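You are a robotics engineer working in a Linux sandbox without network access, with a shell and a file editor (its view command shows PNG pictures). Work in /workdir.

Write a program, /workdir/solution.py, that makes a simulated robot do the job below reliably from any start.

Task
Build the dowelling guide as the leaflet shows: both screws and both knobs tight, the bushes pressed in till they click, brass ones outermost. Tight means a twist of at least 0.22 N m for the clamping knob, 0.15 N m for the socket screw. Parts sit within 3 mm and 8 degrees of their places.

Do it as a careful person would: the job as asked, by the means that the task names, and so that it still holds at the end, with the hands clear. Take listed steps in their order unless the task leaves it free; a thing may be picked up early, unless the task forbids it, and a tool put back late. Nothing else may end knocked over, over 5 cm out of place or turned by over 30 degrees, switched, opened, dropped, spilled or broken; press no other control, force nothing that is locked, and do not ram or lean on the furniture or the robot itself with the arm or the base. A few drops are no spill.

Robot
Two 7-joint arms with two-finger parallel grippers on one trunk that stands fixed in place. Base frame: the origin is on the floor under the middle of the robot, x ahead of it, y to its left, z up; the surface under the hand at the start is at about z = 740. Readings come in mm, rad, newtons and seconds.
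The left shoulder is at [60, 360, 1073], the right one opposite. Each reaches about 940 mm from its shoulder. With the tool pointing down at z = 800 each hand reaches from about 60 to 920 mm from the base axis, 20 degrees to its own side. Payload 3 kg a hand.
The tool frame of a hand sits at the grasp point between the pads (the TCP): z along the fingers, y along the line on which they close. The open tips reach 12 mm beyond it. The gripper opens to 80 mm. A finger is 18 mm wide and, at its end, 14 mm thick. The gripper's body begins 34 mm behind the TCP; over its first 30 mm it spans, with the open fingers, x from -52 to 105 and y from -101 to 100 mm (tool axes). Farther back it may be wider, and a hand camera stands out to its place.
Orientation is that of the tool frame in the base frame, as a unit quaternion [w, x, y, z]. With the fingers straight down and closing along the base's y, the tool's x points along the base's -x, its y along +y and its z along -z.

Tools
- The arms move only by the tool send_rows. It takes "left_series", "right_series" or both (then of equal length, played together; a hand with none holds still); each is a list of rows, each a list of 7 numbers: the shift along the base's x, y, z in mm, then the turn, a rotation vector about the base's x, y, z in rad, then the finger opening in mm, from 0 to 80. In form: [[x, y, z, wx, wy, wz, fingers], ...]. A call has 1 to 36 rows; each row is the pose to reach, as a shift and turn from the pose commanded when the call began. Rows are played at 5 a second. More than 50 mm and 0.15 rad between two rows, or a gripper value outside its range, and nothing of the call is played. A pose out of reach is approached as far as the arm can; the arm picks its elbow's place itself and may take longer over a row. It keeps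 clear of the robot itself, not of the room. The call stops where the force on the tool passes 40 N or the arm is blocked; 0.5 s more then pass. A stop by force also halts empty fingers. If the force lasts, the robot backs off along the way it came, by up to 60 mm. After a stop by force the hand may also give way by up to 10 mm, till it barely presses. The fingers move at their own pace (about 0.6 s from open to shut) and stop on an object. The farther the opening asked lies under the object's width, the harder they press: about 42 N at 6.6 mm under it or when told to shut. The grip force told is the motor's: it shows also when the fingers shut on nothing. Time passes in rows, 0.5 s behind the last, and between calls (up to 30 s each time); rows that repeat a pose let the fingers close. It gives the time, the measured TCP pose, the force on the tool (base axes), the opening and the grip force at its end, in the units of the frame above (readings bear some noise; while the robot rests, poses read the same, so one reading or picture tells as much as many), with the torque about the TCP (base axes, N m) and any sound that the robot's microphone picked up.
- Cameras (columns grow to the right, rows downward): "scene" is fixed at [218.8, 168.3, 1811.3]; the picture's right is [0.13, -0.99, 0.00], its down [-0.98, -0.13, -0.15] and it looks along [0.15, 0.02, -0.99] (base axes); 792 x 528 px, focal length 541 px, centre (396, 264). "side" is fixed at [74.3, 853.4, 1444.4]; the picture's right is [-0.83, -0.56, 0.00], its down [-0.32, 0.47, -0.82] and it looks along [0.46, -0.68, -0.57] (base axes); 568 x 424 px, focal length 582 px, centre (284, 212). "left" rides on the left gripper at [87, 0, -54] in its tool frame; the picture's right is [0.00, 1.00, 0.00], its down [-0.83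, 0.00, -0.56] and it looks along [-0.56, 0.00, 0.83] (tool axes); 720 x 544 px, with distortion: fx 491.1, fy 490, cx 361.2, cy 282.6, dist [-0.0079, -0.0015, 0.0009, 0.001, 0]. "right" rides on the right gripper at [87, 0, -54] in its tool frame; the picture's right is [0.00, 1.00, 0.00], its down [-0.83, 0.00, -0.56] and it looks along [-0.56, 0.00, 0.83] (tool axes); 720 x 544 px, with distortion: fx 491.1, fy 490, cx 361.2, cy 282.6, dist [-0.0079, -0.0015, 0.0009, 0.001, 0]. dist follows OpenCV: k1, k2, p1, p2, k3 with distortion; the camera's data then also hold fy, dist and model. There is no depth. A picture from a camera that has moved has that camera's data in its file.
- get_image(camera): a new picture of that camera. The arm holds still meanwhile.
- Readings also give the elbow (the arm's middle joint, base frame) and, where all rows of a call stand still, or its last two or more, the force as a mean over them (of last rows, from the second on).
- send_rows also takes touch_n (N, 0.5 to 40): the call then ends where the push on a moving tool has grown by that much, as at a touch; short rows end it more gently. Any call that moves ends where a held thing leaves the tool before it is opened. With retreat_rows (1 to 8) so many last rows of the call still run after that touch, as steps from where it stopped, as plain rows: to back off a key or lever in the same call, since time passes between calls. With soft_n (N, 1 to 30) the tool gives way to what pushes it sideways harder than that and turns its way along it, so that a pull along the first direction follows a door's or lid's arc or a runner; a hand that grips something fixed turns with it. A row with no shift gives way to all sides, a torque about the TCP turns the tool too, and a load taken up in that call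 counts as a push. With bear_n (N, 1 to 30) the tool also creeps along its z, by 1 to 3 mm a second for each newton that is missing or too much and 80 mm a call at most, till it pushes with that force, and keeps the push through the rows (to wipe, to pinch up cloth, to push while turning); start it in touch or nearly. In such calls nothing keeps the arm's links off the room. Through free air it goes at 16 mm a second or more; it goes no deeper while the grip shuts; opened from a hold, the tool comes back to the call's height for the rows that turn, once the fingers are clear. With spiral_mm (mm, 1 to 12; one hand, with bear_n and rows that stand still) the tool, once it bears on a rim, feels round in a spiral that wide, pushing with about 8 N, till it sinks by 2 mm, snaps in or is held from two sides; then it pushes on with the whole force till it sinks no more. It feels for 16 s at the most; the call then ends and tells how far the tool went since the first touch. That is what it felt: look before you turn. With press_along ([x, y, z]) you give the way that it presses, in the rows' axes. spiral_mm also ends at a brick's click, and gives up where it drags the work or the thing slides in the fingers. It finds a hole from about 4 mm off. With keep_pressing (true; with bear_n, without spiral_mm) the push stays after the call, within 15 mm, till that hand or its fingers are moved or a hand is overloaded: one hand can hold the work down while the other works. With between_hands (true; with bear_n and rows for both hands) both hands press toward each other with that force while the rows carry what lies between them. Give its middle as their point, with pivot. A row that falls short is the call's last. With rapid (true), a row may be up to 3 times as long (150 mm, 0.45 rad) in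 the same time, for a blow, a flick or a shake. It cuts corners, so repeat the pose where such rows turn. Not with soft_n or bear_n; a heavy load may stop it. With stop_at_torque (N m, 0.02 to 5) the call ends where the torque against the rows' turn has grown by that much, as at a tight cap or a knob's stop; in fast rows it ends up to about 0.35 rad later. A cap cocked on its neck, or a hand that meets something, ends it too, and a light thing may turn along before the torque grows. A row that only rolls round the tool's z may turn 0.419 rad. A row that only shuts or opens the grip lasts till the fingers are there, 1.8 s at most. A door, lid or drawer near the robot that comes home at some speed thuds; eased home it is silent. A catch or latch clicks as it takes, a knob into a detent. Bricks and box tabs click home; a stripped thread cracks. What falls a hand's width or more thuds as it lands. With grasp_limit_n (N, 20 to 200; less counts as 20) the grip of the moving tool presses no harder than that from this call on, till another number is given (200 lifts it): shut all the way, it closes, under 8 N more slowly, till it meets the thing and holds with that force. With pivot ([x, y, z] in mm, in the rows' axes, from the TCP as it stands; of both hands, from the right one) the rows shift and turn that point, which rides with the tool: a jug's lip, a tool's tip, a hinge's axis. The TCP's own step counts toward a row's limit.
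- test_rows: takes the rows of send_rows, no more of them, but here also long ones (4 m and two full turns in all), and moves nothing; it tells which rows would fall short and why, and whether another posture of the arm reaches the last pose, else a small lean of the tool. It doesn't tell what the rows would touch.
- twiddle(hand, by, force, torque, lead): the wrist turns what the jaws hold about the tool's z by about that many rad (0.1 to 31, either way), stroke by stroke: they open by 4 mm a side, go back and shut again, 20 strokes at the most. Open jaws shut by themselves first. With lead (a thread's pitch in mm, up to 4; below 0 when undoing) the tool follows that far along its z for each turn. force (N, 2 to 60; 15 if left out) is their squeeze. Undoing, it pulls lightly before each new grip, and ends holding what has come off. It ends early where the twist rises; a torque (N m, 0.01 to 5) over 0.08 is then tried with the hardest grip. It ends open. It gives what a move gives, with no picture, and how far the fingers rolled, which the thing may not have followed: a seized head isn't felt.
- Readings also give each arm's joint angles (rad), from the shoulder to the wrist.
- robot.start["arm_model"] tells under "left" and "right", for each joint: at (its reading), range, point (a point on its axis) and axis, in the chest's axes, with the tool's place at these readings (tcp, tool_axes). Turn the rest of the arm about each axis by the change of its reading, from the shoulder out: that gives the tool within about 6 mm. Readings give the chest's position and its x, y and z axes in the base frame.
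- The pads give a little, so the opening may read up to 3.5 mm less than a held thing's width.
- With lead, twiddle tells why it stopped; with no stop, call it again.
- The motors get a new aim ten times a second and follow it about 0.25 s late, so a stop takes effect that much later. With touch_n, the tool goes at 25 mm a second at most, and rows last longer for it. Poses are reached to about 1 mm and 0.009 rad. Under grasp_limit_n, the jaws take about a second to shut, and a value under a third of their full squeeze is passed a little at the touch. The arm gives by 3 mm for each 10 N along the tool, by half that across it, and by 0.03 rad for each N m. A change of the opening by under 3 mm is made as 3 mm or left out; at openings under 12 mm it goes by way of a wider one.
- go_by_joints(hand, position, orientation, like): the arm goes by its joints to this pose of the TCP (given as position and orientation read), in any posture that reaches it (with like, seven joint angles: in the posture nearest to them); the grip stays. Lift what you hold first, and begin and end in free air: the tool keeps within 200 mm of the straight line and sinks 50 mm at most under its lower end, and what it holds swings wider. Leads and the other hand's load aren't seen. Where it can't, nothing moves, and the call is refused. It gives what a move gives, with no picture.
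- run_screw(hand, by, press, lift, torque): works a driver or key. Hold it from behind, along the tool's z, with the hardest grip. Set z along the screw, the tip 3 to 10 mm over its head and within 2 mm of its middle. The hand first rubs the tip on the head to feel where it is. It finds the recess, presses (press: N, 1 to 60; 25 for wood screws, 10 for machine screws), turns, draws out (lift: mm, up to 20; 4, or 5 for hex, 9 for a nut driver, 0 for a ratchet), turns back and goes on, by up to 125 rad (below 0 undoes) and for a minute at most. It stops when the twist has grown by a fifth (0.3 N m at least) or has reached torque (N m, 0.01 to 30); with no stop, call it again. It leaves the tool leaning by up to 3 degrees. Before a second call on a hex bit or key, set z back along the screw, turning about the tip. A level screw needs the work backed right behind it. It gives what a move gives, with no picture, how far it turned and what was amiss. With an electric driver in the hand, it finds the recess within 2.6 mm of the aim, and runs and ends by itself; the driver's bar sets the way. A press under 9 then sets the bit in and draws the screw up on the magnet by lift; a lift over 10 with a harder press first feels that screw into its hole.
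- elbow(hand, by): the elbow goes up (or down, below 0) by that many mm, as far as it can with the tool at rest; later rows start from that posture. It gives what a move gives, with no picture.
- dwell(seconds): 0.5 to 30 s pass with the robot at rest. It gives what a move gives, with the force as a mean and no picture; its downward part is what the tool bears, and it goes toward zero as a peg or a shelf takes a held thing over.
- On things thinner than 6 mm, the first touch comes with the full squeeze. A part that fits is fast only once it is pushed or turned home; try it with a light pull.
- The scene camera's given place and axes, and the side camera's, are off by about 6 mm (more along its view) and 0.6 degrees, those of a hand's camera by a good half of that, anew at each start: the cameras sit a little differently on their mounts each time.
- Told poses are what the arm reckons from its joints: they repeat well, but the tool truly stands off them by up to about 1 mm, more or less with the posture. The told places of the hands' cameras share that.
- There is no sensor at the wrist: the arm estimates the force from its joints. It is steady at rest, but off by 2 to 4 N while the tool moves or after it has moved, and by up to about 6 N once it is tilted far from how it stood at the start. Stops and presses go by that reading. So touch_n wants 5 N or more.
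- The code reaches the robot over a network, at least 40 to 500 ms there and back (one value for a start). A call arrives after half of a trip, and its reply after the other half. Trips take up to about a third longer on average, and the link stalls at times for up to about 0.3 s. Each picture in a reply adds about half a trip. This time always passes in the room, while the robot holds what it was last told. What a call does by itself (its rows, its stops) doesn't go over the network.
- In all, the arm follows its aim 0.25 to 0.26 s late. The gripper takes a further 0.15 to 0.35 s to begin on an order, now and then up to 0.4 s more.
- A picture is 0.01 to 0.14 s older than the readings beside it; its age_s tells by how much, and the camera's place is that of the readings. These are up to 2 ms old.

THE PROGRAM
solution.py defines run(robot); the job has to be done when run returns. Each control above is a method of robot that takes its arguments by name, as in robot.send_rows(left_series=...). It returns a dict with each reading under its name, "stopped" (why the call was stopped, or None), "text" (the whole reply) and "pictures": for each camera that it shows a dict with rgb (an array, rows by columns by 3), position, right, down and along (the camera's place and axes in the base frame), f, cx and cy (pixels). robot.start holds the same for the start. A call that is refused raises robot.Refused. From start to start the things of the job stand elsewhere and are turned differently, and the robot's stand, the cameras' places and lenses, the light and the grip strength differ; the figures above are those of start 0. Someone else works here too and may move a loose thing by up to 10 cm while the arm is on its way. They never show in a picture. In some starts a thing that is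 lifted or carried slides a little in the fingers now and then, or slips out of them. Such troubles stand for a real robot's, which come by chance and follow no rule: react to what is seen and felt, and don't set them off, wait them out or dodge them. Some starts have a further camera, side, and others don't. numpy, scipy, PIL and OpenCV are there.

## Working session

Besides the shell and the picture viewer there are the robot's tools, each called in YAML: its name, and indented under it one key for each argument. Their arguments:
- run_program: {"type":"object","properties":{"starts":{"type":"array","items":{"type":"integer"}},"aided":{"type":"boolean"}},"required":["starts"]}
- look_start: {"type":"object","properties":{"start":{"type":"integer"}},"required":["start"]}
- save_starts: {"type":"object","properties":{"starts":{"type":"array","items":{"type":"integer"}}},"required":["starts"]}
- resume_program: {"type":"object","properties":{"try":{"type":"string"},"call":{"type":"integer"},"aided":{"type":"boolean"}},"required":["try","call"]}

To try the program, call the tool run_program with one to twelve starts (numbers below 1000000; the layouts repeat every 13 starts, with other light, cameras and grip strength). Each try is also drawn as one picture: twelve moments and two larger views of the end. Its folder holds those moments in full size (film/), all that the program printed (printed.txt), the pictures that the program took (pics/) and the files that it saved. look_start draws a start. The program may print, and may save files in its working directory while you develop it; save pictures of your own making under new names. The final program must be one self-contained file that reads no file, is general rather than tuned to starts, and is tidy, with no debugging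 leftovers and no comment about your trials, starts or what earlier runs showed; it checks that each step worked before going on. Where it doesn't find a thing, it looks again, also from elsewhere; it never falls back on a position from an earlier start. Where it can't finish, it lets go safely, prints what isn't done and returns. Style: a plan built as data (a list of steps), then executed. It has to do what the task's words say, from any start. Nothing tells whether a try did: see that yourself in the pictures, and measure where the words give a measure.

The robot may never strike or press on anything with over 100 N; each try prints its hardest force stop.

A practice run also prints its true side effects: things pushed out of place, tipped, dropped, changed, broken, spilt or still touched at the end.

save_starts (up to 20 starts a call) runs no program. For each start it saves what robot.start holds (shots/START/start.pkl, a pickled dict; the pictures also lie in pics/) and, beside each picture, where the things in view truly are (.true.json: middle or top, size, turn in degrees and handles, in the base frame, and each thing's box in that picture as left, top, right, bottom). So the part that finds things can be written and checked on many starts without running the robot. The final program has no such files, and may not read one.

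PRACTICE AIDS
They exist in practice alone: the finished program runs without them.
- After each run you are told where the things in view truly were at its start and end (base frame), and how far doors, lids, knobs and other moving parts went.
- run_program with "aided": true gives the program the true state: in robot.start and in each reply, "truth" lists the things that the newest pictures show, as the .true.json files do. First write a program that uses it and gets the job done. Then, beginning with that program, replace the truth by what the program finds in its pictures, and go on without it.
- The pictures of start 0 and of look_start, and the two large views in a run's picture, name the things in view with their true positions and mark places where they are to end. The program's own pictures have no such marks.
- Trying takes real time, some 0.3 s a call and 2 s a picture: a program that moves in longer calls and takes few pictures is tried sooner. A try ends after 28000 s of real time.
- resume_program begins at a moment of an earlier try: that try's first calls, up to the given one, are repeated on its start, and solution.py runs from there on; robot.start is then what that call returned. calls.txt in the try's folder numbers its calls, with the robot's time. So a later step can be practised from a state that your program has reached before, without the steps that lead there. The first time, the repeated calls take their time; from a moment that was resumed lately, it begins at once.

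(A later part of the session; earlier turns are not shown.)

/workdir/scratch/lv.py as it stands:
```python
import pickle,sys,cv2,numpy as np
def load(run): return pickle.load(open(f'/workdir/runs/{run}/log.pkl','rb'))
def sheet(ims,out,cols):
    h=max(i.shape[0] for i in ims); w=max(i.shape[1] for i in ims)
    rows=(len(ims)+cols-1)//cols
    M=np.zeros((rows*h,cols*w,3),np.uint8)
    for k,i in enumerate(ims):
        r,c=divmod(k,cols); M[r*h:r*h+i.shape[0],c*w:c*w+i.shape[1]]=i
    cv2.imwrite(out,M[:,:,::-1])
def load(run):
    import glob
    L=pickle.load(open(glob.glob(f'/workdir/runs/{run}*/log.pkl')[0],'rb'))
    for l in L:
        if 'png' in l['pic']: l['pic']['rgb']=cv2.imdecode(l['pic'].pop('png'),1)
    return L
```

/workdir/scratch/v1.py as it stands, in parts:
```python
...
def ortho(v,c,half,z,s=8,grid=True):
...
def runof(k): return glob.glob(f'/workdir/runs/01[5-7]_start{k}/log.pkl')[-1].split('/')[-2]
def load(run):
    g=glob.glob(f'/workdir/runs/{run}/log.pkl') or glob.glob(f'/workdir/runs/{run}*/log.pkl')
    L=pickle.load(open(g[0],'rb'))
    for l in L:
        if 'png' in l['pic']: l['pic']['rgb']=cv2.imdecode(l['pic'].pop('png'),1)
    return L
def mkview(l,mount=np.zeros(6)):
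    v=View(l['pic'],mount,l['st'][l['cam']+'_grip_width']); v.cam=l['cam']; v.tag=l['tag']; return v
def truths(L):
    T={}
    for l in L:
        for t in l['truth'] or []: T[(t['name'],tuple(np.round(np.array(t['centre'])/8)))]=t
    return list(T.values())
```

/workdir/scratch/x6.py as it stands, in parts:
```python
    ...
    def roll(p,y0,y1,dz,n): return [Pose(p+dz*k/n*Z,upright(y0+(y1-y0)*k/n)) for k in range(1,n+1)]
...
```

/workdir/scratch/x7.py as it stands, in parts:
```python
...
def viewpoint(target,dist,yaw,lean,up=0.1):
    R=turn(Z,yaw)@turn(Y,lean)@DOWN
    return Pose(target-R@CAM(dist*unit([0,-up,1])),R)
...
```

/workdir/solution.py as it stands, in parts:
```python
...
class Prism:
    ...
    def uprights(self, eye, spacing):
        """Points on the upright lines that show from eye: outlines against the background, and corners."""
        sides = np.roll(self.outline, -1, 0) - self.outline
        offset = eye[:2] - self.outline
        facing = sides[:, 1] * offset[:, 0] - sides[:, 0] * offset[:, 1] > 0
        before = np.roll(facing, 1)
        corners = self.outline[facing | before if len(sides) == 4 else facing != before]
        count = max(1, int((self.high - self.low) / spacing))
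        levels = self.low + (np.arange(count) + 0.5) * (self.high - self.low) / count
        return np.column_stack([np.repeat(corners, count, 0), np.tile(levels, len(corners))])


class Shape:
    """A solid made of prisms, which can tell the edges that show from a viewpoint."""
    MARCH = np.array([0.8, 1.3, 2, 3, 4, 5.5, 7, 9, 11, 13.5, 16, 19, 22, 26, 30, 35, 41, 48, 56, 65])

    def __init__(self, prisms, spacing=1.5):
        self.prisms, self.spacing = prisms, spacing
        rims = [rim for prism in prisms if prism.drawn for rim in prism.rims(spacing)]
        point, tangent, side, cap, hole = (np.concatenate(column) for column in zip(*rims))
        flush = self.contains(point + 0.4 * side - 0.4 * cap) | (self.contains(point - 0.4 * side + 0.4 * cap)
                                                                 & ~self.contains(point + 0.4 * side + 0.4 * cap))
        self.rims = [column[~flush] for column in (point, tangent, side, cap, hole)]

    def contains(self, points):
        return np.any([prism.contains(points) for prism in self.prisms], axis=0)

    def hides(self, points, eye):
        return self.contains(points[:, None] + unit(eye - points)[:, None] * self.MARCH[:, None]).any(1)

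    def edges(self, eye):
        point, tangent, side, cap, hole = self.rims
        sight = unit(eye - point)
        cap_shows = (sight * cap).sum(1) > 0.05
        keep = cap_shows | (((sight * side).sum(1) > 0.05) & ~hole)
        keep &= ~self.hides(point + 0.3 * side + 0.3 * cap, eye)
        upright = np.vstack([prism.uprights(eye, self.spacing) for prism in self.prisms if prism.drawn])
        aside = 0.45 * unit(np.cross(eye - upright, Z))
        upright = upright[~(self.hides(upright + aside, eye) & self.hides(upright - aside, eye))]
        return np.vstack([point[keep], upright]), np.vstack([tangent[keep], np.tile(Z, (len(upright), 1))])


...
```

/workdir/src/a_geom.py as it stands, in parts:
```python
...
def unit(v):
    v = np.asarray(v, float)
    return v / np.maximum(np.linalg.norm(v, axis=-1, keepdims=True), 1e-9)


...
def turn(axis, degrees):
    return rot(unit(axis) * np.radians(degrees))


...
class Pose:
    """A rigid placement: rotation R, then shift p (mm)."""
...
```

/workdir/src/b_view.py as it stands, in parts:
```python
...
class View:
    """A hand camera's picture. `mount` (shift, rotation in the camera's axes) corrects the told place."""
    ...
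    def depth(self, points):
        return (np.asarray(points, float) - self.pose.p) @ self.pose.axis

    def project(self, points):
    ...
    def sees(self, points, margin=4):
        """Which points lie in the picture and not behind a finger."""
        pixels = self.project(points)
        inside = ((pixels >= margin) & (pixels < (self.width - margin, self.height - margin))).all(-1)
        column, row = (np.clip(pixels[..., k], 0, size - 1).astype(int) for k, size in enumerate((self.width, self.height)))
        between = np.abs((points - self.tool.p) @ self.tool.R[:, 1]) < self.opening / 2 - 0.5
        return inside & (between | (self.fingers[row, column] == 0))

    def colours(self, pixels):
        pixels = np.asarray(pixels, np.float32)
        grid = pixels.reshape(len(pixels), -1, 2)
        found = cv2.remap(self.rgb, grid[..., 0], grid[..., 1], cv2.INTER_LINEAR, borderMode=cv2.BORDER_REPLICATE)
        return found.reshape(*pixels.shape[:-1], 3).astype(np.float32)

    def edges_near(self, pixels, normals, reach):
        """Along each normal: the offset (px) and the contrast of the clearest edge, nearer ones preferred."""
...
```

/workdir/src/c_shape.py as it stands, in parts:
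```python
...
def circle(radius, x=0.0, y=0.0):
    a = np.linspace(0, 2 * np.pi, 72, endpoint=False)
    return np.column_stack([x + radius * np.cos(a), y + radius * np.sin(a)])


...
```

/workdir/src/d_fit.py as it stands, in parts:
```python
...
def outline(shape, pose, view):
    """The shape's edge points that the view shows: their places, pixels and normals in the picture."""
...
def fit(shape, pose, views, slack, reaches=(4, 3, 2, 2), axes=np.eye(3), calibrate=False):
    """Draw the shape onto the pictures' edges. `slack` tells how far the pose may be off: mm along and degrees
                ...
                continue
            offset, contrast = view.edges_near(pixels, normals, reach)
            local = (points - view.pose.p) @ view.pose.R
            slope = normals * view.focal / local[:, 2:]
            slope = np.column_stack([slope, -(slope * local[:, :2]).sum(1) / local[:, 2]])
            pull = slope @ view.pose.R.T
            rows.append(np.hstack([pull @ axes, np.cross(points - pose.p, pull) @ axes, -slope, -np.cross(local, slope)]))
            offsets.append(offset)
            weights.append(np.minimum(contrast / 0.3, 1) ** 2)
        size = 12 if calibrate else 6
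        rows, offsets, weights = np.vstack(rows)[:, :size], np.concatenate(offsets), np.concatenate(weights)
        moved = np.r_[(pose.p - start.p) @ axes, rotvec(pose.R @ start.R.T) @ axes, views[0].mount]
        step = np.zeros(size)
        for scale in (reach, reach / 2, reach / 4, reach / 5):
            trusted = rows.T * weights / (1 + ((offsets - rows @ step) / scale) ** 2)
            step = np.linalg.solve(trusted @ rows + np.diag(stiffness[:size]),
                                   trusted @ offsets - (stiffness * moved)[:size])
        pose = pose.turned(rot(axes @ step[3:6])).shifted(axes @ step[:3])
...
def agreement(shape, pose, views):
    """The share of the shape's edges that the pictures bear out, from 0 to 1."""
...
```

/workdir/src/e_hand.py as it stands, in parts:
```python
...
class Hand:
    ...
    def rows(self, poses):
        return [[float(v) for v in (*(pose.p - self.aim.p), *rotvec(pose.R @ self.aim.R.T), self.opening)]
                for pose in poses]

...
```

```bash
cd /workdir; cut -c1-330 runs/018_start0/printed.txt | grep -v "^left_\|^right_\|^chest"
```

```text
   #1 328.3 dwell l {'seconds': 0.5} p[419.7, 379.9, 980.0] F[0.0, 0.5, -1.2] T[-0.19, 0.07, -0.01] w49.6/0.1 
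   #1 328.3 dwell r {'seconds': 0.5} p[444.4, 62.1, 824.1] F[-2.3, 0.3, 0.8] T[0.02, -0.3, -0.11] w29.8/0.1 
rows [0, 0, 15, 0, 0, 0, 30] 1
   #2 329.1 send_ro r  p[444.4, 61.6, 838.9] F[-1.2, -1.2, -0.1] T[0.12, -0.2, -0.08] w29.8/0.1 
rows [0, 0, 0, 0, 0, 0, 0] 1
   #3 330.4 send_ro r  p[444.4, 61.7, 839.0] F[-1.4, -1.1, 0.1] T[0.13, -0.22, -0.09] w0.0/32.7 
rows [0, 0, -14, 0, 0, 0, 0] 7
   #4 332.1 send_ro r {'touch_n': 6} p[444.7, 61.7, 832.1] F[-0.5, -1.6, 0.9] T[0.2, -0.09, 0.03] w0.0/32.5 ["stopped in row 6 (right hand): the force on the tool changed by as much as was asked; the commanded pose now lies on the row's line, as far along as the tool got"]
rows [0, 0, 0, 0, 0, 0, 0] 6
   #5 334.0 send_ro r {'bear_n': 30} p[444.8, 61.8, 832.0] F[-5.7, -9.5, 29.6] T[-0.04, 0.08, 0.03] w0.0/32.8 
t: 334.0
right joints allow a turn about the tool's z of: [3.316, -3.665]
stops so far: 5, the hardest at 48 N
   #6 335.1 dwell l {'seconds': 0.5} p[419.3, 379.7, 980.4] F[0.1, 0.8, -1.0] T[-0.24, 0.07, -0.02] w49.6/0.0 
   #6 335.1 dwell r {'seconds': 0.5} p[444.9, 62.0, 832.0] F[-5.5, -9.1, 29.5] T[-0.04, 0.06, 0.04] w0.0/32.5 
rows [0, 0, 0, 0, 0, 0, 0] 2
   #7 336.2 send_ro r  p[445.0, 62.1, 832.0] F[-5.1, -8.8, 29.3] T[-0.04, 0.06, 0.04] w0.0/32.4 
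rows [0, 0, 5, 0, 0, 0, 0] 2
   #8 337.2 send_ro r  p[445.0, 62.1, 832.0] F[-2.8, -6.2, 18.6] T[0.03, 0.0, 0.05] w0.0/32.7 
rows [0, 0, 15, 0, 0, 0, 0] 2
   #9 338.2 send_ro r  p[444.0, 61.0, 838.1] F[0.6, -1.4, 0.5] T[0.2, 0.04, -0.07] w0.0/32.2 
rows [0, 0, 15, 0, 0, 0, 0] 2
   #10 339.2 send_ro r  p[444.1, 61.3, 853.8] F[0.0, -1.2, -0.4] T[0.06, -0.08, -0.05] w0.0/32.5 
   #11 340.5 send_ro r  p[399.8, -0.0, 919.7] F[0.3, -1.6, -0.2] T[0.18, -0.01, -0.07] w32.0/0.0 
   #12 343.3 send_ro r  p[262.6, -12.0, 811.2] F[-1.1, -1.3, -0.9] T[0.17, -0.09, -0.1] w32.0/0.0 
   #13 345.8 send_ro r {'touch_n': 8} p[263.3, -11.9, 766.6] F[0.7, -1.1, 0.6] T[0.14, 0.09, -0.12] w32.0/0.2 
   #14 347.0 send_ro r  p[263.3, -11.9, 766.6] F[0.9, -1.0, 0.8] T[0.14, 0.09, -0.12] w18.6/41.7 
   #15 348.6 send_ro r  p[262.7, -11.4, 900.0] F[-0.2, -0.1, -0.1] T[-0.08, -0.03, -0.06] w18.6/41.9 
   #16 pic 0 right 
   #17 352.1 send_ro r  p[450.7, -14.0, 960.5] F[-2.2, -4.2, -2.7] T[0.35, 0.07, -0.03] w18.6/41.7 
   #18 355.7 send_ro l  p[450.0, 60.0, 959.8] F[0.0, 2.2, 0.8] T[0.14, 0.34, -0.09] w27.5/0.0 
   #19 pic 1 left take
=> steel bush [450.0, 0.0, 960.0] 0.0 89 [948.0, 972.0] base [473.0, 113.0, 788.0] -97.0 58
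   #20 pic 2 right take
   #21 358.6 send_ro l {'touch_n': 8} p[450.3, 13.1, 959.7] F[-0.2, 0.2, 0.5] T[0.02, 0.4, -0.01] w27.5/0.2 
   #22 pic 3 left take
   #23 360.1 send_ro l  p[450.3, 13.3, 959.8] F[-1.0, 0.5, 0.6] T[0.06, 0.41, 0.09] w12.3/42.0 
   #24 361.3 send_ro r  p[450.3, -14.0, 960.3] F[-1.4, -3.6, -2.5] T[0.36, 0.11, 0.0] w31.8/0.0 
   #25 362.4 send_ro r  p[450.3, -63.7, 959.8] F[-2.1, -3.5, -3.2] T[0.34, 0.06, 0.0] w31.8/0.0 
   #26 pic 4 left take
=> steel bush [450.0, 0.0, 960.0] 0.0 90 [947.0, 973.0] base [473.0, 113.0, 788.0] -97.0 70
   #27 pic 5 right take
   #28 365.4 send_ro r {'touch_n': 8} p[450.2, -13.5, 960.0] F[-2.7, -3.6, -1.2] T[0.26, 0.01, -0.03] w31.8/0.2 
   #29 366.6 send_ro r  p[450.1, -13.4, 959.9] F[-2.2, -3.3, -1.0] T[0.12, 0.02, -0.09] w17.8/42.0 
   #30 367.9 send_ro l  p[450.3, 13.2, 959.8] F[-1.4, 1.0, 0.1] T[0.08, 0.3, -0.06] w28.3/0.0 
   #31 368.9 send_ro l  p[450.1, 62.5, 960.5] F[-1.8, 0.7, -1.0] T[-0.02, 0.28, -0.06] w28.3/0.0 
   #32 pic 6 right take
=> steel bush [450.0, 0.0, 960.0] 0.0 89 [947.0, 973.0] base [473.0, 113.0, 788.0] -97.0 82
   #33 372.6 send_ro l  p[419.5, 380.2, 980.3] F[0.2, -0.5, -1.0] T[0.05, 0.08, -0.01] w28.3/0.0 
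   #34 377.0 send_ro r  p[451.7, 98.4, 836.8] F[-0.1, -2.3, -0.3] T[0.25, -0.07, -0.07] w17.8/41.5 
   #35 pic 7 right take
=> steel bush [452.0, 98.0, 824.0] 106.0 1 [814.0, 833.0] base [473.0, 113.0, 788.0] -97.0 96
   #36 378.6 send_ro r {'touch_n': 6} p[451.2, 98.8, 831.4] F[0.2, -2.8, 1.1] T[0.24, -0.01, -0.01] w17.8/42.4 ["stopped in row 4 (right hand): the force on the tool changed by as much as was asked; the commanded pose now lies on the row's line, as far along as the tool got"]
   #37 pic 8 right take
=> steel bush [451.0, 99.0, 818.0] 106.0 1 [808.0, 828.0] base [473.0, 113.0, 788.0] -97.0 102
rows [0, 0, 0, 0, 0, 0, 0] 3
   #38 381.5 send_ro r {'bear_n': 15, 'spiral_mm': 4} p[450.6, 97.9, 823.1] F[-0.9, -1.8, 1.9] T[0.15, 0.02, -0.03] w17.8/42.4 ['the right tool went since the first touch: [-0.9, -0.9, -8.3]', 'heard: snap', 'stopped in row 3 (right hand): it sank and bears again, or is held from two sides; the commanded pose is now the measured
t: 381.5
right joints allow a turn about the tool's z of: [3.316, -3.665]
the right tool went since the first touch: [-0.9, -0.9, -8.3]
heard: snap
stops so far: 5, the hardest at 48 N
stopped in row 3 (right hand): it sank and bears again, or is held from two sides; the commanded pose is now the measured one
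   #39 pic 9 right take
=> steel bush [450.0, 98.0, 810.0] 106.0 0 [800.0, 820.0] base [473.0, 114.0, 788.0] -97.0 116
rows [0, 0, 0, 0, 0, 0, 30] 2
   #40 383.1 send_ro r  p[450.6, 97.9, 823.1] F[-0.4, -2.0, 1.2] T[0.15, -0.01, -0.03] w29.8/0.0 
rows [0, 0, 15, 0, 0, 0, 30] 2
   #41 384.2 send_ro r  p[450.5, 98.1, 837.8] F[0.1, -1.5, -0.2] T[0.12, 0.03, -0.07] w29.8/0.0 
rows [0, 0, 15, 0, 0, 0, 30] 2
   #42 385.2 send_ro r  p[450.6, 97.8, 853.1] F[0.4, 0.3, -1.0] T[-0.07, -0.01, -0.12] w29.8/0.1 
   #43 pic 10 right take
=> steel bush [450.0, 98.0, 810.0] 106.0 0 [800.0, 820.0] base [473.0, 114.0, 788.0] -97.0 121
```

```bash
cd /workdir; cat > scratch/t6.py <<'E'
exec(open('/workdir/scratch/v1.py').read())
M=pickle.load(open('scratch/mounts.pkl','rb'))
C={0:(382,115),1:(432,65),2:(482,-85),3:(382,115),5:(432,65),6:(432,-35),7:(432,65),8:(482,-85),9:(482,-35),10:(432,15),11:(382,65),12:(482,-85)}
from collections import defaultdict
S=defaultdict(list)
def feats(c):
    l=np.log(c+6); return np.stack([l[...,0]-l[...,1],l[...,1]-l[...,2],l[...,1]],-1)
for k in C:
    L=load(runof(k)); T=truths(L); c=np.r_[C[k],752.]
    for h in('left','right'):
        V=[mkview(l,M[k,h]) for l in L if l['cam']==h]
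        ring=c+np.array([(x,y,0) for x in(-45,-35,35) for y in range(-100,101,10)])
        per=[np.median(feats(v.colours(v.project(ring[v.sees(ring)]))),0) for v in V if v.sees(ring).sum()>30]
        ref=np.median(per,0); print(k,h,ref,np.std(per,0))
        def add(n,P):
            for v in V:
                ok=v.sees(P)
                if ok.sum()>len(P)/2: S[n].append(np.median(feats(v.colours(v.project(P[ok])))-ref,0))
        def ringp(p,r,z): return np.c_[circle(r,p[0],p[1])[::6],np.full(12,z)]
        for t in T:
            n=t['name']; top=t['foot_top_z'][1]; p=t['centre']
            if t['tilt']==0 and 'bush' in n: add(n,ringp(p,7.5,top)); add(n+' bore',ringp(p,1,top))
            if t['tilt']==0 and 'spacer' in n: add(n,ringp(p,10,top)); add(n+' bore',ringp(p,1,top))
            if t['tilt']==0 and 'knob' in n: add(n,ringp(p,10,top))
            if 'washer' in n and 'rest' not in n: add(n,ringp(p,8,top))
            if 'screw' in n and 'stand' not in n: add(n,ringp(p,1.5,p[2]))
            if 'bar' in n: add(n,ringp(p,6,top))
            if 'key' in n: add(n,ringp(p,4,top-3))
        b=c+(99,0,0)
        add('base',ringp(b+(-20,0,0),15,778)); add('stand',ringp(b+(60,-190,0),15,774)); add('rest',ringp(b+(39,185,0),10,762)); add('caddy',ringp(b+(-90,-350,0),15,750))
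        add('plate',ringp(c,8,762))
        for y in (-150,0,150):
            add('table',ringp(b+(160,y,0),5,740)); add('table near',ringp(b+(-240,y,0),4,740)); add('mat',ringp(b+(-215,y,0),4,743)); add('board',ringp(b+(-170,y,0),10,752)); add('board far',ringp(b+(62,y,0),6,752))
for n,s in S.items():
    s=np.array(s); print(n.ljust(22),len(s),*[np.percentile(s[:,i],[2,15,50,85,98]) for i in range(3)])
E
python3 scratch/t6.py
```

```text
0 left [0.14 0.26 5.38] [0.02 0.   0.08]
0 right [0.11 0.23 5.08] [0.   0.   0.03]
1 left [0.14 0.24 5.2 ] [0.   0.   0.08]
1 right [0.11 0.21 4.8 ] [0.   0.   0.07]
2 left [0.11 0.19 4.99] [0.01 0.01 0.16]
2 right [0.11 0.2  5.04] [0.   0.01 0.07]
3 left [0.11 0.23 5.32] [0.   0.01 0.07]
3 right [0.1  0.23 5.08] [0.   0.   0.02]
5 left [0.09 0.21 5.18] [0.   0.01 0.08]
5 right [0.11 0.23 4.89] [0.   0.   0.04]
6 left [0.11 0.23 5.08] [0.   0.   0.09]
6 right [0.1  0.22 5.11] [0.   0.   0.09]
7 left [0.14 0.31 5.26] [0.   0.01 0.09]
7 right [0.13 0.29 4.99] [0.   0.01 0.06]
8 left [0.12 0.21 4.95] [0.01 0.01 0.12]
8 right [0.09 0.21 5.23] [0.   0.01 0.06]
9 left [0.11 0.21 5.34] [0.01 0.01 0.07]
9 right [0.09 0.2  5.31] [0.   0.   0.12]
10 left [0.09 0.25 5.26] [0.   0.   0.04]
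10 right [0.09 0.26 5.05] [0.01 0.01 0.08]
11 left [0.1  0.22 5.15] [0.   0.01 0.03]
11 right [0.08 0.22 4.8 ] [0.   0.   0.13]
12 left [0.09 0.2  5.05] [0.01 0.01 0.14]
12 right [0.11 0.23 5.16] [0.   0.   0.07]
aluminium stop bar     101 [-0.1  -0.09 -0.08 -0.07 -0.06] [-0.22 -0.21 -0.19 -0.18 -0.17] [-0.24 -0.16 -0.05  0.1   0.21]
spacer block           104 [-0.1  -0.04 -0.01 -0.    0.03] [-0.13 -0.04 -0.02 -0.02  0.03] [-0.26 -0.03  0.15  0.25  0.38]
spacer block bore      106 [0.01 0.03 0.07 0.16 0.58] [-0.02  0.02  0.09  0.22  0.43] [-2.9  -2.33 -1.56 -1.03 -0.8 ]
wide washer            147 [-0.12 -0.11 -0.1  -0.09 -0.07] [-0.27 -0.25 -0.23 -0.22 -0.2 ] [-0.63 -0.53 -0.4  -0.19 -0.07]
clamping knob          147 [-0.12 -0.11 -0.1  -0.08 -0.07] [-0.27 -0.25 -0.23 -0.21 -0.19] [-1.45 -1.23 -0.96 -0.7  -0.41]
socket screw           175 [-0.1  -0.09 -0.03  0.03  0.08] [-0.29 -0.24 -0.18 -0.1   0.02] [-2.66 -2.37 -2.06 -1.7  -1.08]
brass bush             150 [-0.14  0.09  0.16  0.18  0.2 ] [-0.22  0.66  0.79  0.86  0.92] [-0.87 -0.69 -0.43  0.12  0.33]
brass bush bore        150 [0.   0.19 0.39 0.57 0.72] [-0.15  0.3   0.68  1.05  1.82] [-3.13 -2.72 -2.1  -1.51 -1.04]
steel bush             162 [-0.13 -0.11 -0.1  -0.08 -0.06] [-0.28 -0.26 -0.22 -0.2  -0.17] [-0.74 -0.47 -0.17  0.33  0.48]
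steel bush bore        164 [-0.36 -0.07 -0.01  0.03  0.14] [-0.28 -0.17 -0.06  0.02  0.05] [-3.09 -2.25 -1.5  -1.19 -0.82]
t-handle hex key       36 [0.69 0.72 0.75 0.76 0.77] [0.11 0.14 0.18 0.2  0.21] [-1.09 -0.79 -0.59 -0.41 -0.36]
base                   216 [0.09 0.1  0.11 0.13 0.14] [0.06 0.08 0.1  0.11 0.12] [-0.5  -0.27 -0.11  0.05  0.2 ]
stand                  75 [0.03 0.11 0.12 0.13 0.16] [0.07 0.09 0.11 0.12 0.14] [-0.61 -0.12  0.05  0.18  0.27]
rest                   82 [0.11 0.11 0.12 0.14 0.17] [0.07 0.09 0.1  0.12 0.16] [-0.61 -0.41 -0.28 -0.13 -0.05]
caddy                  42 [0.23 0.24 0.25 0.28 0.28] [0.12 0.13 0.14 0.16 0.18] [-0.45 -0.35 -0.17 -0.08  0.07]
plate                  168 [-0.87 -0.84 -0.82 -0.79 -0.57] [-0.85 -0.83 -0.81 -0.77 -0.49] [-1.32 -0.96 -0.67 -0.4   0.14]
table                  214 [-0.04 -0.03 -0.03 -0.01  0.02] [-0.12 -0.08 -0.07 -0.05 -0.01] [-1.04 -0.36 -0.15  0.01  0.14]
table near             200 [-0.11 -0.05 -0.04 -0.03  0.16] [-0.25 -0.1  -0.09 -0.08  0.57] [-1.09 -0.38 -0.13  0.07  0.2 ]
mat                    256 [-0.39 -0.37 -0.34 -0.25  0.01] [-0.1  -0.05 -0.01  0.01  0.06] [-1.62 -0.99 -0.74 -0.55  0.1 ]
board                  380 [-0.05 -0.02 -0.01  0.    0.01] [-0.09 -0.02 -0.01 -0.    0.02] [-0.6  -0.13  0.06  0.21  0.35]
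board far              383 [-0.01  0.    0.01  0.09  0.12] [-0.01 -0.    0.02  0.06  0.1 ] [-0.67 -0.29 -0.06  0.17  0.29]
```

```bash
cd /workdir; python3 - <<'E'
exec(open('/workdir/scratch/v1.py').read())
for r in ('004','010','011','012'):
    try: L=load(r)
    except Exception as e: print(r,e); continue
    print(r,[(i,l.get('tag'),l.get('cam'),np.round(l['pic']['position']).tolist()) for i,l in enumerate(L)])
E
```

```text
004 [(0, 'knob', 'left', [412.0, 314.0, 914.0]), (1, 'knob', 'left', [341.0, 314.0, 884.0]), (2, 'spacer', 'left', [334.0, 271.0, 912.0]), (3, 'spacer', 'left', [264.0, 270.0, 882.0]), (4, 'washer', 'left', [481.0, 301.0, 916.0]), (5, 'washer', 'left', [411.0, 300.0, 886.0]), (6, 'sbush', 'left', [519.0, 250.0, 911.0]), (7, 'sbush', 'left', [449.0, 250.0, 882.0]), (8, 'stud', 'left', [448.0, 196.0, 969.0]), (9, 'stud', 'left', [366.0, 196.0, 940.0]), (10, 'bar', 'left', [564.0, 127.0, 939.0]), (11, 'bar', 'left', [480.0, 127.0, 909.0]), (12, 'plate', 'left', [371.0, 166.0, 910.0]), (13, 'plate', 'left', [301.0, 165.0, 881.0]), (14, 'bbush', 'left', [313.0, -6.0, 910.0]), (15, 'bbush', 'left', [242.0, -6.0, 881.0]), (16, 'screw', 'left', [321.0, -100.0, 906.0]), (17, 'screw', 'left', [250.0, -99.0, 876.0]), (18, 'base', 'left', [461.0, 116.0, 1035.0]), (19, 'plate', 'left', [363.0, 116.0, 1021.0]), (20, 'g80', 'left', [313.0, 200.0, 1053.0]), (21, 'g40', 'left', [313.0, 200.0, 1053.0]), (22, 'g20', 'left', [313.0, 200.0, 1053.0]), (23, 'g0', 'left', [313.0, 200.0, 1053.0]), (24, 'hand', 'right', [450.0, -243.0, 957.0]), (25, 'hand', 'right', [450.0, -243.0, 957.0])]
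010 [(0, 'spacer', 'left', [276.0, 324.0, 872.0]), (1, 'spacer', 'left', [276.0, 324.0, 953.0]), (2, 'spacer', 'left', [460.0, 288.0, 901.0]), (3, 'spacer', 'left', [460.0, 287.0, 954.0])]
011 [(0, 'spacer', 'left', [276.0, 324.0, 872.0]), (1, 'spacer', 'left', [276.0, 323.0, 963.0]), (2, 'spacer', 'left', [460.0, 288.0, 902.0]), (3, 'spacer', 'left', [461.0, 288.0, 953.0]), (4, 'spacer', 'left', [534.0, -22.0, 865.0]), (5, 'spacer', 'left', [534.0, -21.0, 963.0]), (6, 'spacer', 'left', [460.0, 116.0, 904.0]), (7, 'spacer', 'left', [460.0, 116.0, 954.0]), (8, 'plate', 'left', [382.0, 202.0, 864.0]), (9, 'plate', 'left', [382.0, 202.0, 964.0]), (10, 'plate', 'left', [460.0, 202.0, 893.0]), (11, 'plate', 'left', [460.0, 202.0, 954.0]), (12, 'washer', 'left', [404.0, 301.0, 874.0]), (13, 'washer', 'left', [404.0, 301.0, 964.0]), (14, 'washer', 'left', [460.0, 288.0, 891.0]), (15, 'washer', 'left', [460.0, 287.0, 953.0]), (16, 'washer', 'left', [461.0, 300.0, 874.0]), (17, 'washer', 'left', [461.0, 300.0, 963.0]), (18, 'washer', 'left', [460.0, 116.0, 891.0]), (19, 'washer', 'left', [460.0, 116.0, 953.0]), (20, 'knob', 'left', [337.0, 300.0, 877.0]), (21, 'knob', 'left', [337.0, 300.0, 963.0]), (22, 'side', 'right', [430.0, -179.0, 928.0]), (23, 'side', 'left', [386.0, 244.0, 908.0]), (24, 'side', 'left', [385.0, 245.0, 899.0]), (25, 'side', 'left', [548.0, 204.0, 896.0])]
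012 [(0, '', 'left', [420.0, 126.0, 897.0]), (1, '', 'left', [420.0, 126.0, 896.0]), (2, '', 'left', [420.0, 126.0, 896.0]), (3, '', 'left', [420.0, 126.0, 894.0]), (4, '', 'left', [420.0, 126.0, 894.0]), (5, '', 'left', [420.0, 126.0, 893.0]), (6, '', 'left', [378.0, 224.0, 893.0]), (7, '', 'left', [378.0, 224.0, 893.0]), (8, '', 'left', [380.0, 232.0, 893.0]), (9, '', 'left', [380.0, 231.0, 893.0]), (10, '', 'left', [381.0, 234.0, 893.0]), (11, '', 'left', [394.0, 147.0, 893.0]), (12, '', 'left', [377.0, 221.0, 892.0])]
```

```bash
cd /workdir; python3 - <<'E'
exec(open('/workdir/scratch/v1.py').read())
L=load('004'); K=load('009'); H=load('018'); G=load('011')
print([(i,l.get('tag'),l.get('cam'),np.round(l['pic']['position']).tolist()) for i,l in enumerate(K)])
def crop(l,p,r=70,size=420):
    v=View(l['pic'],np.array([0,-3.4,-5.6,0,-.004,0]) if l['cam']=='left' else np.array([-3,3.4,-3.4,0,-.003,.01]),80); u=v.project(np.array(p,float)); r=r*v.focal[0]/v.depth(p)
    A=np.array([[size/2/r,0,size/2-u[0]*size/2/r],[0,size/2/r,size/2-u[1]*size/2/r]])
    return cv2.warpAffine(v.rgb,A,(size,size),flags=cv2.INTER_CUBIC)
ims=[crop(L[4],(510,300,766),55),crop(L[5],(510,300,766),55),crop(L[7],(530,249,762),20),crop(L[15],(324,-6,762),20),crop(H[4],(450,0,960),22),crop(H[1],(450,0,960),22),crop(H[5],(450,0,960),22),crop(G[22],(430,60,915),30)]
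ims+=[crop(l,(582,-75,830),60) for l in K[-4:]]
sheet(ims,'scratch/m1.png',4)
E
```

```text
[(0, '', 'right', [435.0, 113.0, 954.0]), (1, '', 'right', [430.0, 122.0, 954.0]), (2, '', 'right', [583.0, -162.0, 958.0]), (3, '', 'right', [582.0, -162.0, 994.0]), (4, '', 'right', [446.0, -75.0, 999.0]), (5, '', 'right', [484.0, -84.0, 1000.0]), (6, '', 'right', [483.0, 3.0, 1030.0]), (7, '', 'right', [397.0, -76.0, 970.0])]
```

View /workdir/scratch/m1.png

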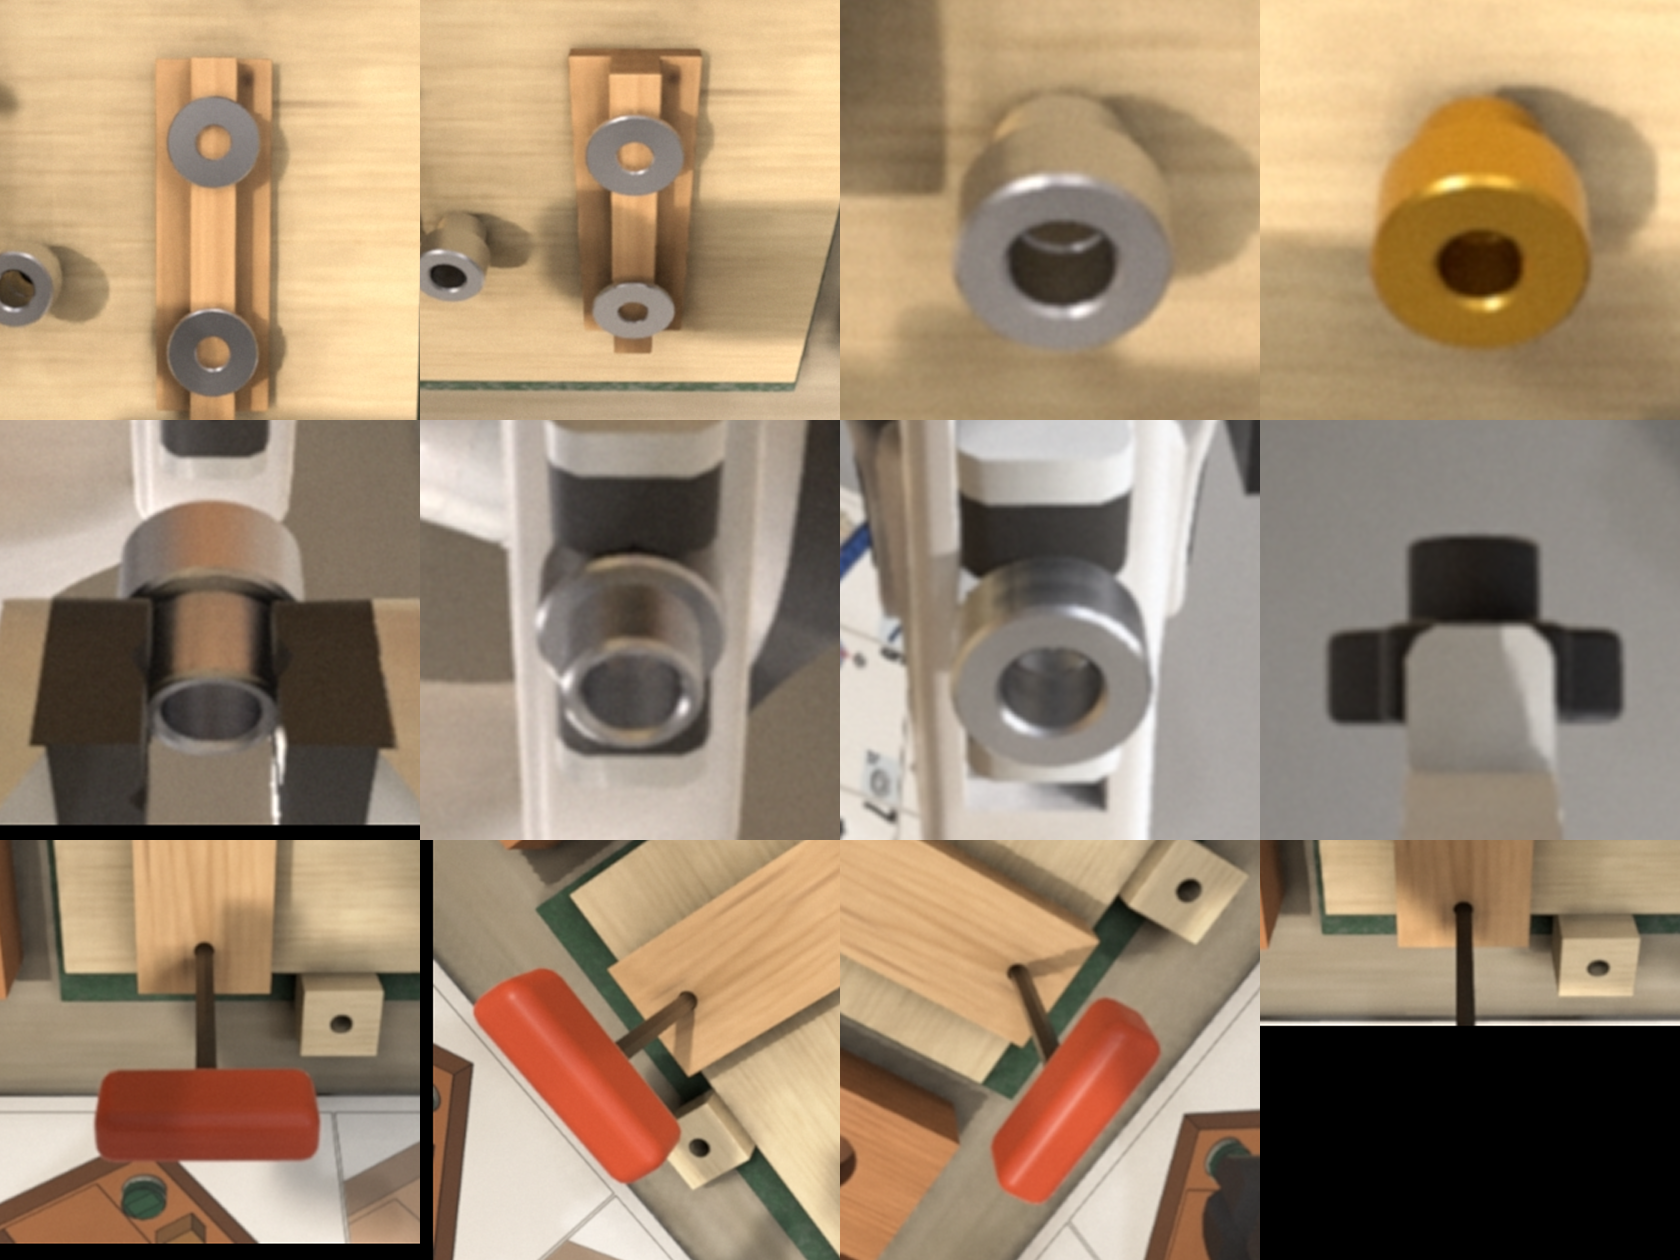

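```bash
cd /workdir; cat > src/c_shape.py <<'E'


# ---------------------------------------------------------------- shapes

def circle(radius, x=0.0, y=0.0, lobes=0.0):
    a = np.linspace(0, 2 * np.pi, 72, endpoint=False)
    radius = radius + lobes * np.cos(6 * a)
    return np.column_stack([x + radius * np.cos(a), y + radius * np.sin(a)])


def oblong(length, width, x=0.0, y=0.0):
    return np.array([[1, 1], [-1, 1], [-1, -1], [1, -1]]) * (length / 2, width / 2) + (x, y)


def lattice(*ticks):
    return np.stack(np.meshgrid(*ticks, indexing="ij"), -1)


class Prism:
    """An outline (counter-clockwise) with holes, drawn out from level low to level high, its rims rounded."""
    CELL = 0.25

    def __init__(self, outline, low, high, holes=(), rounding=0.0):
        self.outline, self.low, self.high, self.holes, self.rounding = outline, low, high, holes, rounding
        self.corner = outline.min(0) - 1
        self.mask = np.zeros(np.ceil((outline.max(0) + 1 - self.corner) / self.CELL).astype(int)[::-1], np.uint8)
        for value, ring in [(1, outline)] + [(0, hole) for hole in holes]:
            cv2.fillPoly(self.mask, [np.round((ring - self.corner) / self.CELL).astype(np.int32)], value)

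    def contains(self, points):
        inside = (points[..., 2] > self.low) & (points[..., 2] < self.high)
        cell = np.round((points[inside][:, :2] - self.corner) / self.CELL).astype(int)
        ix, iy = (np.clip(cell[:, k], 0, self.mask.shape[1 - k] - 1) for k in (0, 1))
        inside[inside] = self.mask[iy, ix] > 0
        return inside

    def rims(self, spacing):
        """Points on the upper and lower rims: place, tangent, the normals of the two faces that meet there,
        the rounding, and whether the rim is a hole's."""
        for ring, is_hole in [(self.outline, False)] + [(hole[::-1], True) for hole in self.holes]:
            closed = np.vstack([ring, ring[:1]])
            run = np.r_[0, np.cumsum(np.linalg.norm(np.diff(closed, axis=0), axis=1))]
            count = max(16, int(run[-1] / spacing))
            at = (np.arange(count) + 0.5) * run[-1] / count
            xy = np.column_stack([np.interp(at, run, closed[:, k]) for k in (0, 1)])
            tangent = np.pad(unit(np.diff(closed, axis=0))[np.searchsorted(run, at) - 1], ((0, 0), (0, 1)))
            for level, up in ((self.high, 1), (self.low, -1)):
                yield (np.column_stack([xy, np.full(count, level)]), tangent, np.cross(tangent, Z),
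                       np.tile(up * Z, (count, 1)), np.full(count, self.rounding), np.full(count, is_hole))

    def uprights(self, eye, spacing):
        """Points on the upright lines that show from eye: outlines against the background, and corners."""
        sides = np.roll(self.outline, -1, 0) - self.outline
        offset = eye[:2] - self.outline
        facing = sides[:, 1] * offset[:, 0] - sides[:, 0] * offset[:, 1] > 0
        before = np.roll(facing, 1)
        corners = self.outline[facing | before if len(sides) == 4 else facing != before]
        count = max(1, int((self.high - self.low) / spacing))
        levels = self.low + (np.arange(count) + 0.5) * (self.high - self.low) / count
        return np.column_stack([np.repeat(corners, count, 0), np.tile(levels, len(corners))])

    def skin(self, spacing):
        """Points all over the surface, the holes left closed."""
        ring = np.vstack([rim[0] for rim in self.rims(spacing) if not rim[5][0] and rim[3][0, 2] > 0])[:, :2]
        face = lattice(*(np.arange(a, b, spacing) for a, b in zip(self.outline.min(0), self.outline.max(0))))
        filled = Prism(self.outline, -1, 1).contains(np.pad(face, ((0, 0), (0, 0), (0, 1))))
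        levels = np.linspace(self.low, self.high, 2 + int((self.high - self.low) / spacing))
        layers = [(ring, level) for level in levels] + [(face[filled], self.low), (face[filled], self.high)]
        return np.vstack([np.column_stack([xy, np.full(len(xy), level)]) for xy, level in layers])


class Shape:
    """A solid made of prisms, which can tell the edges that show from a viewpoint."""
    MARCH = np.array([0.8, 1.3, 2, 3, 4, 5.5, 7, 9, 11, 13.5, 16, 19, 22, 26, 30, 35, 41, 48, 56, 65, 75, 86])

    def __init__(self, spacing, *prisms):
        self.prisms, self.spacing = prisms, spacing
        rims = [np.concatenate(column) for column in zip(*(rim for prism in prisms for rim in prism.rims(spacing)))]
        point, _, side, cap = rims[:4]
        covered = self.contains(point - 0.4 * side + 0.4 * cap)
        flush = self.contains(point + 0.4 * side - 0.4 * cap) | covered & ~self.contains(point + 0.4 * side + 0.4 * cap)
        rims[4] = rims[4] * ~covered
        self.rims = [column[~flush] for column in rims]
        self.skin = np.vstack([prism.skin(1.4) for prism in prisms]).astype(np.float32)
        self.size = np.ptp(self.skin, axis=0).astype(float)
        self.middle = self.size[2] / 2 * Z
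        self.radius = float(np.linalg.norm(self.skin - self.middle, axis=1).max())

    def contains(self, points):
        return np.any([prism.contains(points) for prism in self.prisms], axis=0)

    def hides(self, points, eye):
        return self.contains(points[:, None] + unit(eye - points)[:, None] * self.MARCH[:, None]).any(1)

    def edges(self, eye):
        """Points on the edges that show from eye, and their tangents."""
        point, tangent, side, cap, rounding, hole = self.rims
        sight = unit(eye - point)
        cap_shows, side_shows = (sight * cap).sum(1) > 0.05, (sight * side).sum(1) > 0.05
        crease = cap_shows & side_shows
        keep = (cap_shows | side_shows & ~hole) & ~(crease & (rounding > 2))
        keep[keep] = ~self.hides((point + 0.3 * side + 0.3 * cap)[keep], eye)
        grazed = unit(np.cross(tangent, sight))
        grazed *= np.sign((grazed * (side + cap)).sum(1, keepdims=True))
        point = point + rounding[:, None] * (np.where(crease[:, None], unit(side + cap), grazed) - side - cap)
        upright = np.vstack([prism.uprights(eye, self.spacing) for prism in self.prisms])
        aside = 0.45 * unit(np.cross(eye - upright, Z))
        upright = upright[~(self.hides(upright + aside, eye) & self.hides(upright - aside, eye))]
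        return np.vstack([point[keep], upright]), np.vstack([tangent[keep], np.tile(Z, (len(upright), 1))])
E
python3 - <<'E'
s=open('/workdir/src/d_fit.py').read()
s=s.replace("""            weights.append(np.minimum(contrast / 0.3, 1) ** 2)
""","""            weights.append(np.minimum(contrast / 0.3, 1) ** 2 * min(1, 60 / len(points)))
""")
open('/workdir/src/d_fit.py','w').write(s)
E
cat > scratch/t7.py <<'E'
exec(open('/workdir/scratch/v1.py').read())
M=pickle.load(open('scratch/mounts.pkl','rb'))
from scipy.optimize import least_squares
def mk(name,q):
    if name=='brass bush' or name=='steel bush': return Shape(1.5,Prism(circle(q[0]),0,q[1],[circle(q[4])],q[5]),Prism(circle(q[2]),q[1],q[3],[circle(q[4])],q[5]))
    if name=='clamping knob': return Shape(2,Prism(circle(q[0]),0,q[1],[circle(4)],0.5),Prism(circle(q[2],lobes=q[4]),q[1],q[3],(),q[5]))
    if name=='spacer block': return Shape(2,Prism(oblong(q[0],q[0]),0,q[1],[circle(q[2])],q[3]))
    if name=='wide washer': return Shape(1.5,Prism(circle(q[0]),0,q[1],[circle(q[2])],q[3]))
    if name=='aluminium stop bar': return Shape(3,Prism(oblong(q[0],q[1]),0,q[2],[circle(q[3],x) for x in(-q[4],q[4])],q[5]))
    if name=='t-handle hex key': return Shape(2,Prism(circle(q[0]),0,q[1]),Prism(oblong(q[2],q[3]),q[1],q[4],(),q[5]))
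    if name=='socket screw': return Shape(1.5,Prism(circle(q[0]),0,q[1],(),q[5]),Prism(circle(q[2]),q[1],q[3],[circle(q[4])],q[5]))
Q={'brass bush':[7,10,10,20,4,.8],'steel bush':[7,10,10,20,5,.8],'clamping knob':[9,13,17.7,26,2.92,1],'spacer block':[30,22,4.4,.3],'wide washer':[12,2,4.4,.3],'aluminium stop bar':[140,22,18,4.4,46,.4],'t-handle hex key':[3.2,96,56,16,112,3],'socket screw':[4,24,6.5,32,3.2,.5]}
sets={n:[] for n in Q}
def collect(L,mounts,tags=None):
    T=truths(L)
    for h in('left','right'):
        V=[mkview(l,mounts[h]) for l in L if l['cam']==h and (tags is None or l['tag'] not in tags)]
        for t in T:
            n=t['name']
            if n in Q and (t['tilt']==0 or n=='socket screw' and t['tilt']==82 and t['centre'][2]==757):
                c=np.array(t['centre'],float); W=[v for v in V if v.sees(c[None],50)[0] and v.depth(c)<330]
                if len(W)<3: continue
                sh=mk(n,Q[n])
                if n=='socket screw':
                    ps=[Pose(c,turn(Z,t['yaw']+a)@turn(Y,82))@Pose(-sh.middle) for a in(0,90,180,270)]
                    ps=[fit(sh,p,W,(2,2,1,5,5,5)) for p in ps]; p=max(ps,key=lambda p:agreement(sh,p,W))
                else: p=fit(sh,Pose([c[0],c[1],t['foot_top_z'][0]],turn(Z,t['yaw'])),W,(2,2,.01,.01,.01,3))
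                sets[n].append([p,W])
for k in (0,2,5,7,9): collect(load(runof(k)),{h:M[k,h] for h in('left','right')})
collect(load('004'),{h:M[0,h] for h in('left','right')},('g80','g40','g20','g0','hand'))
for n,q in Q.items():
    q=np.array(q,float); q0=q.copy()
    for it in range(3):
        sh=mk(n,q); rows=[];offs=[];ws=[]
        eps=0.15; shs=[mk(n,q+eps*e) for e in np.eye(len(q))]
        for S in sets[n]:
            S[0]=p=fit(sh,S[0],S[1],(2,2,.01,.01,.01,3) if n!='socket screw' else (2,2,.5,2,2,2),(2,2))
            for v in S[1]:
                P,uv,nn=outline(sh,p,v)
                if len(P)<8: continue
                off,c=v.edges_near(uv,nn,2); J=[]
                for s2 in shs:
                    P2,uv2,n2=outline(s2,p,v); i=np.argmin(((P[:,None]-P2[None])**2).sum(-1)+3*(1-abs(nn@n2.T)),1); J.append(np.clip(((uv2[i]-uv)*nn).sum(1)/eps,-6,6))
                rows.append(np.array(J).T); offs.append(off); ws.append(np.minimum(c/.3,1)**2/(1+(off/.6)**2))
        A=np.vstack(rows);b=np.concatenate(offs);w=np.concatenate(ws)
        q+=np.linalg.solve((A.T*w)@A+30*np.eye(len(q)),(A.T*w)@b-30*(q-q0))
    print(n,len(sets[n]),q0,'->',q,np.mean([agreement(mk(n,q0),*S) for S in sets[n]]).round(3),np.mean([agreement(mk(n,q),*S) for S in sets[n]]).round(3))
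E
time python3 scratch/t7.py
```

```text
brass bush 7 [ 7.  10.  10.  20.   4.   0.8] -> [ 7.    9.31  9.85 19.8   4.05  1.  ] 0.688 0.758
steel bush 12 [ 7.  10.  10.  20.   5.   0.8] -> [ 6.95  9.45  9.78 19.64  5.08  0.63] 0.587 0.649
clamping knob 8 [ 9.   13.   17.7  26.    2.92  1.  ] -> [ 9.27 12.75 17.75 25.78  2.97  1.56] 0.649 0.706
spacer block 5 [30.  22.   4.4  0.3] -> [29.78 21.59  4.37  0.14] 0.729 0.781
wide washer 2 [12.   2.   4.4  0.3] -> [11.97  1.79  4.33  0.27] 0.616 0.646
aluminium stop bar 1 [140.   22.   18.    4.4  46.    0.4] -> [139.75  22.2   17.67   4.38  46.04   0.1 ] 0.628 0.708Traceback (most recent call last):
  File "/workdir/scratch/t7.py", line 45, in <module>
    A=np.vstack(rows);b=np.concatenate(offs);w=np.concatenate(ws)
    return _nx.concatenate(arrs, 0, dtype=dtype, casting=casting)
           ~~~~~~~~~~~~~~~^^^^^^^^^^^^^^^^^^^^^^^^^^^^^^^^^^^^^^^
ValueError: need at least one array to concatenate

real	0m6.310s
user	0m6.344s
sys	0m0.132s
```

```bash
cd /workdir; python3 - <<'E'
exec(open('/workdir/scratch/v1.py').read())
M=pickle.load(open('scratch/mounts.pkl','rb'))
L=load(runof(2)); v=[mkview(l,M[2,'right']) for l in L if l['cam']=='right' and l['tag']=='far'][1]
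a=ortho(v,(616,-275),(100,40),774,4)
L=load('004'); ims=[a]
for i in (20,21,23):
    v=mkview(L[i],M[0,'left']); im=v.rgb.copy(); c,_=cv2.findContours(v.fingers,1,1); cv2.drawContours(im,c,-1,(0,255,0),1); ims.append(im[300:])
sheet([np.vstack(ims[1:]),a,L[24]['pic']['rgb'],L[25]['pic']['rgb']],'scratch/m1.png',2)
E
```

```text
(no output)
```

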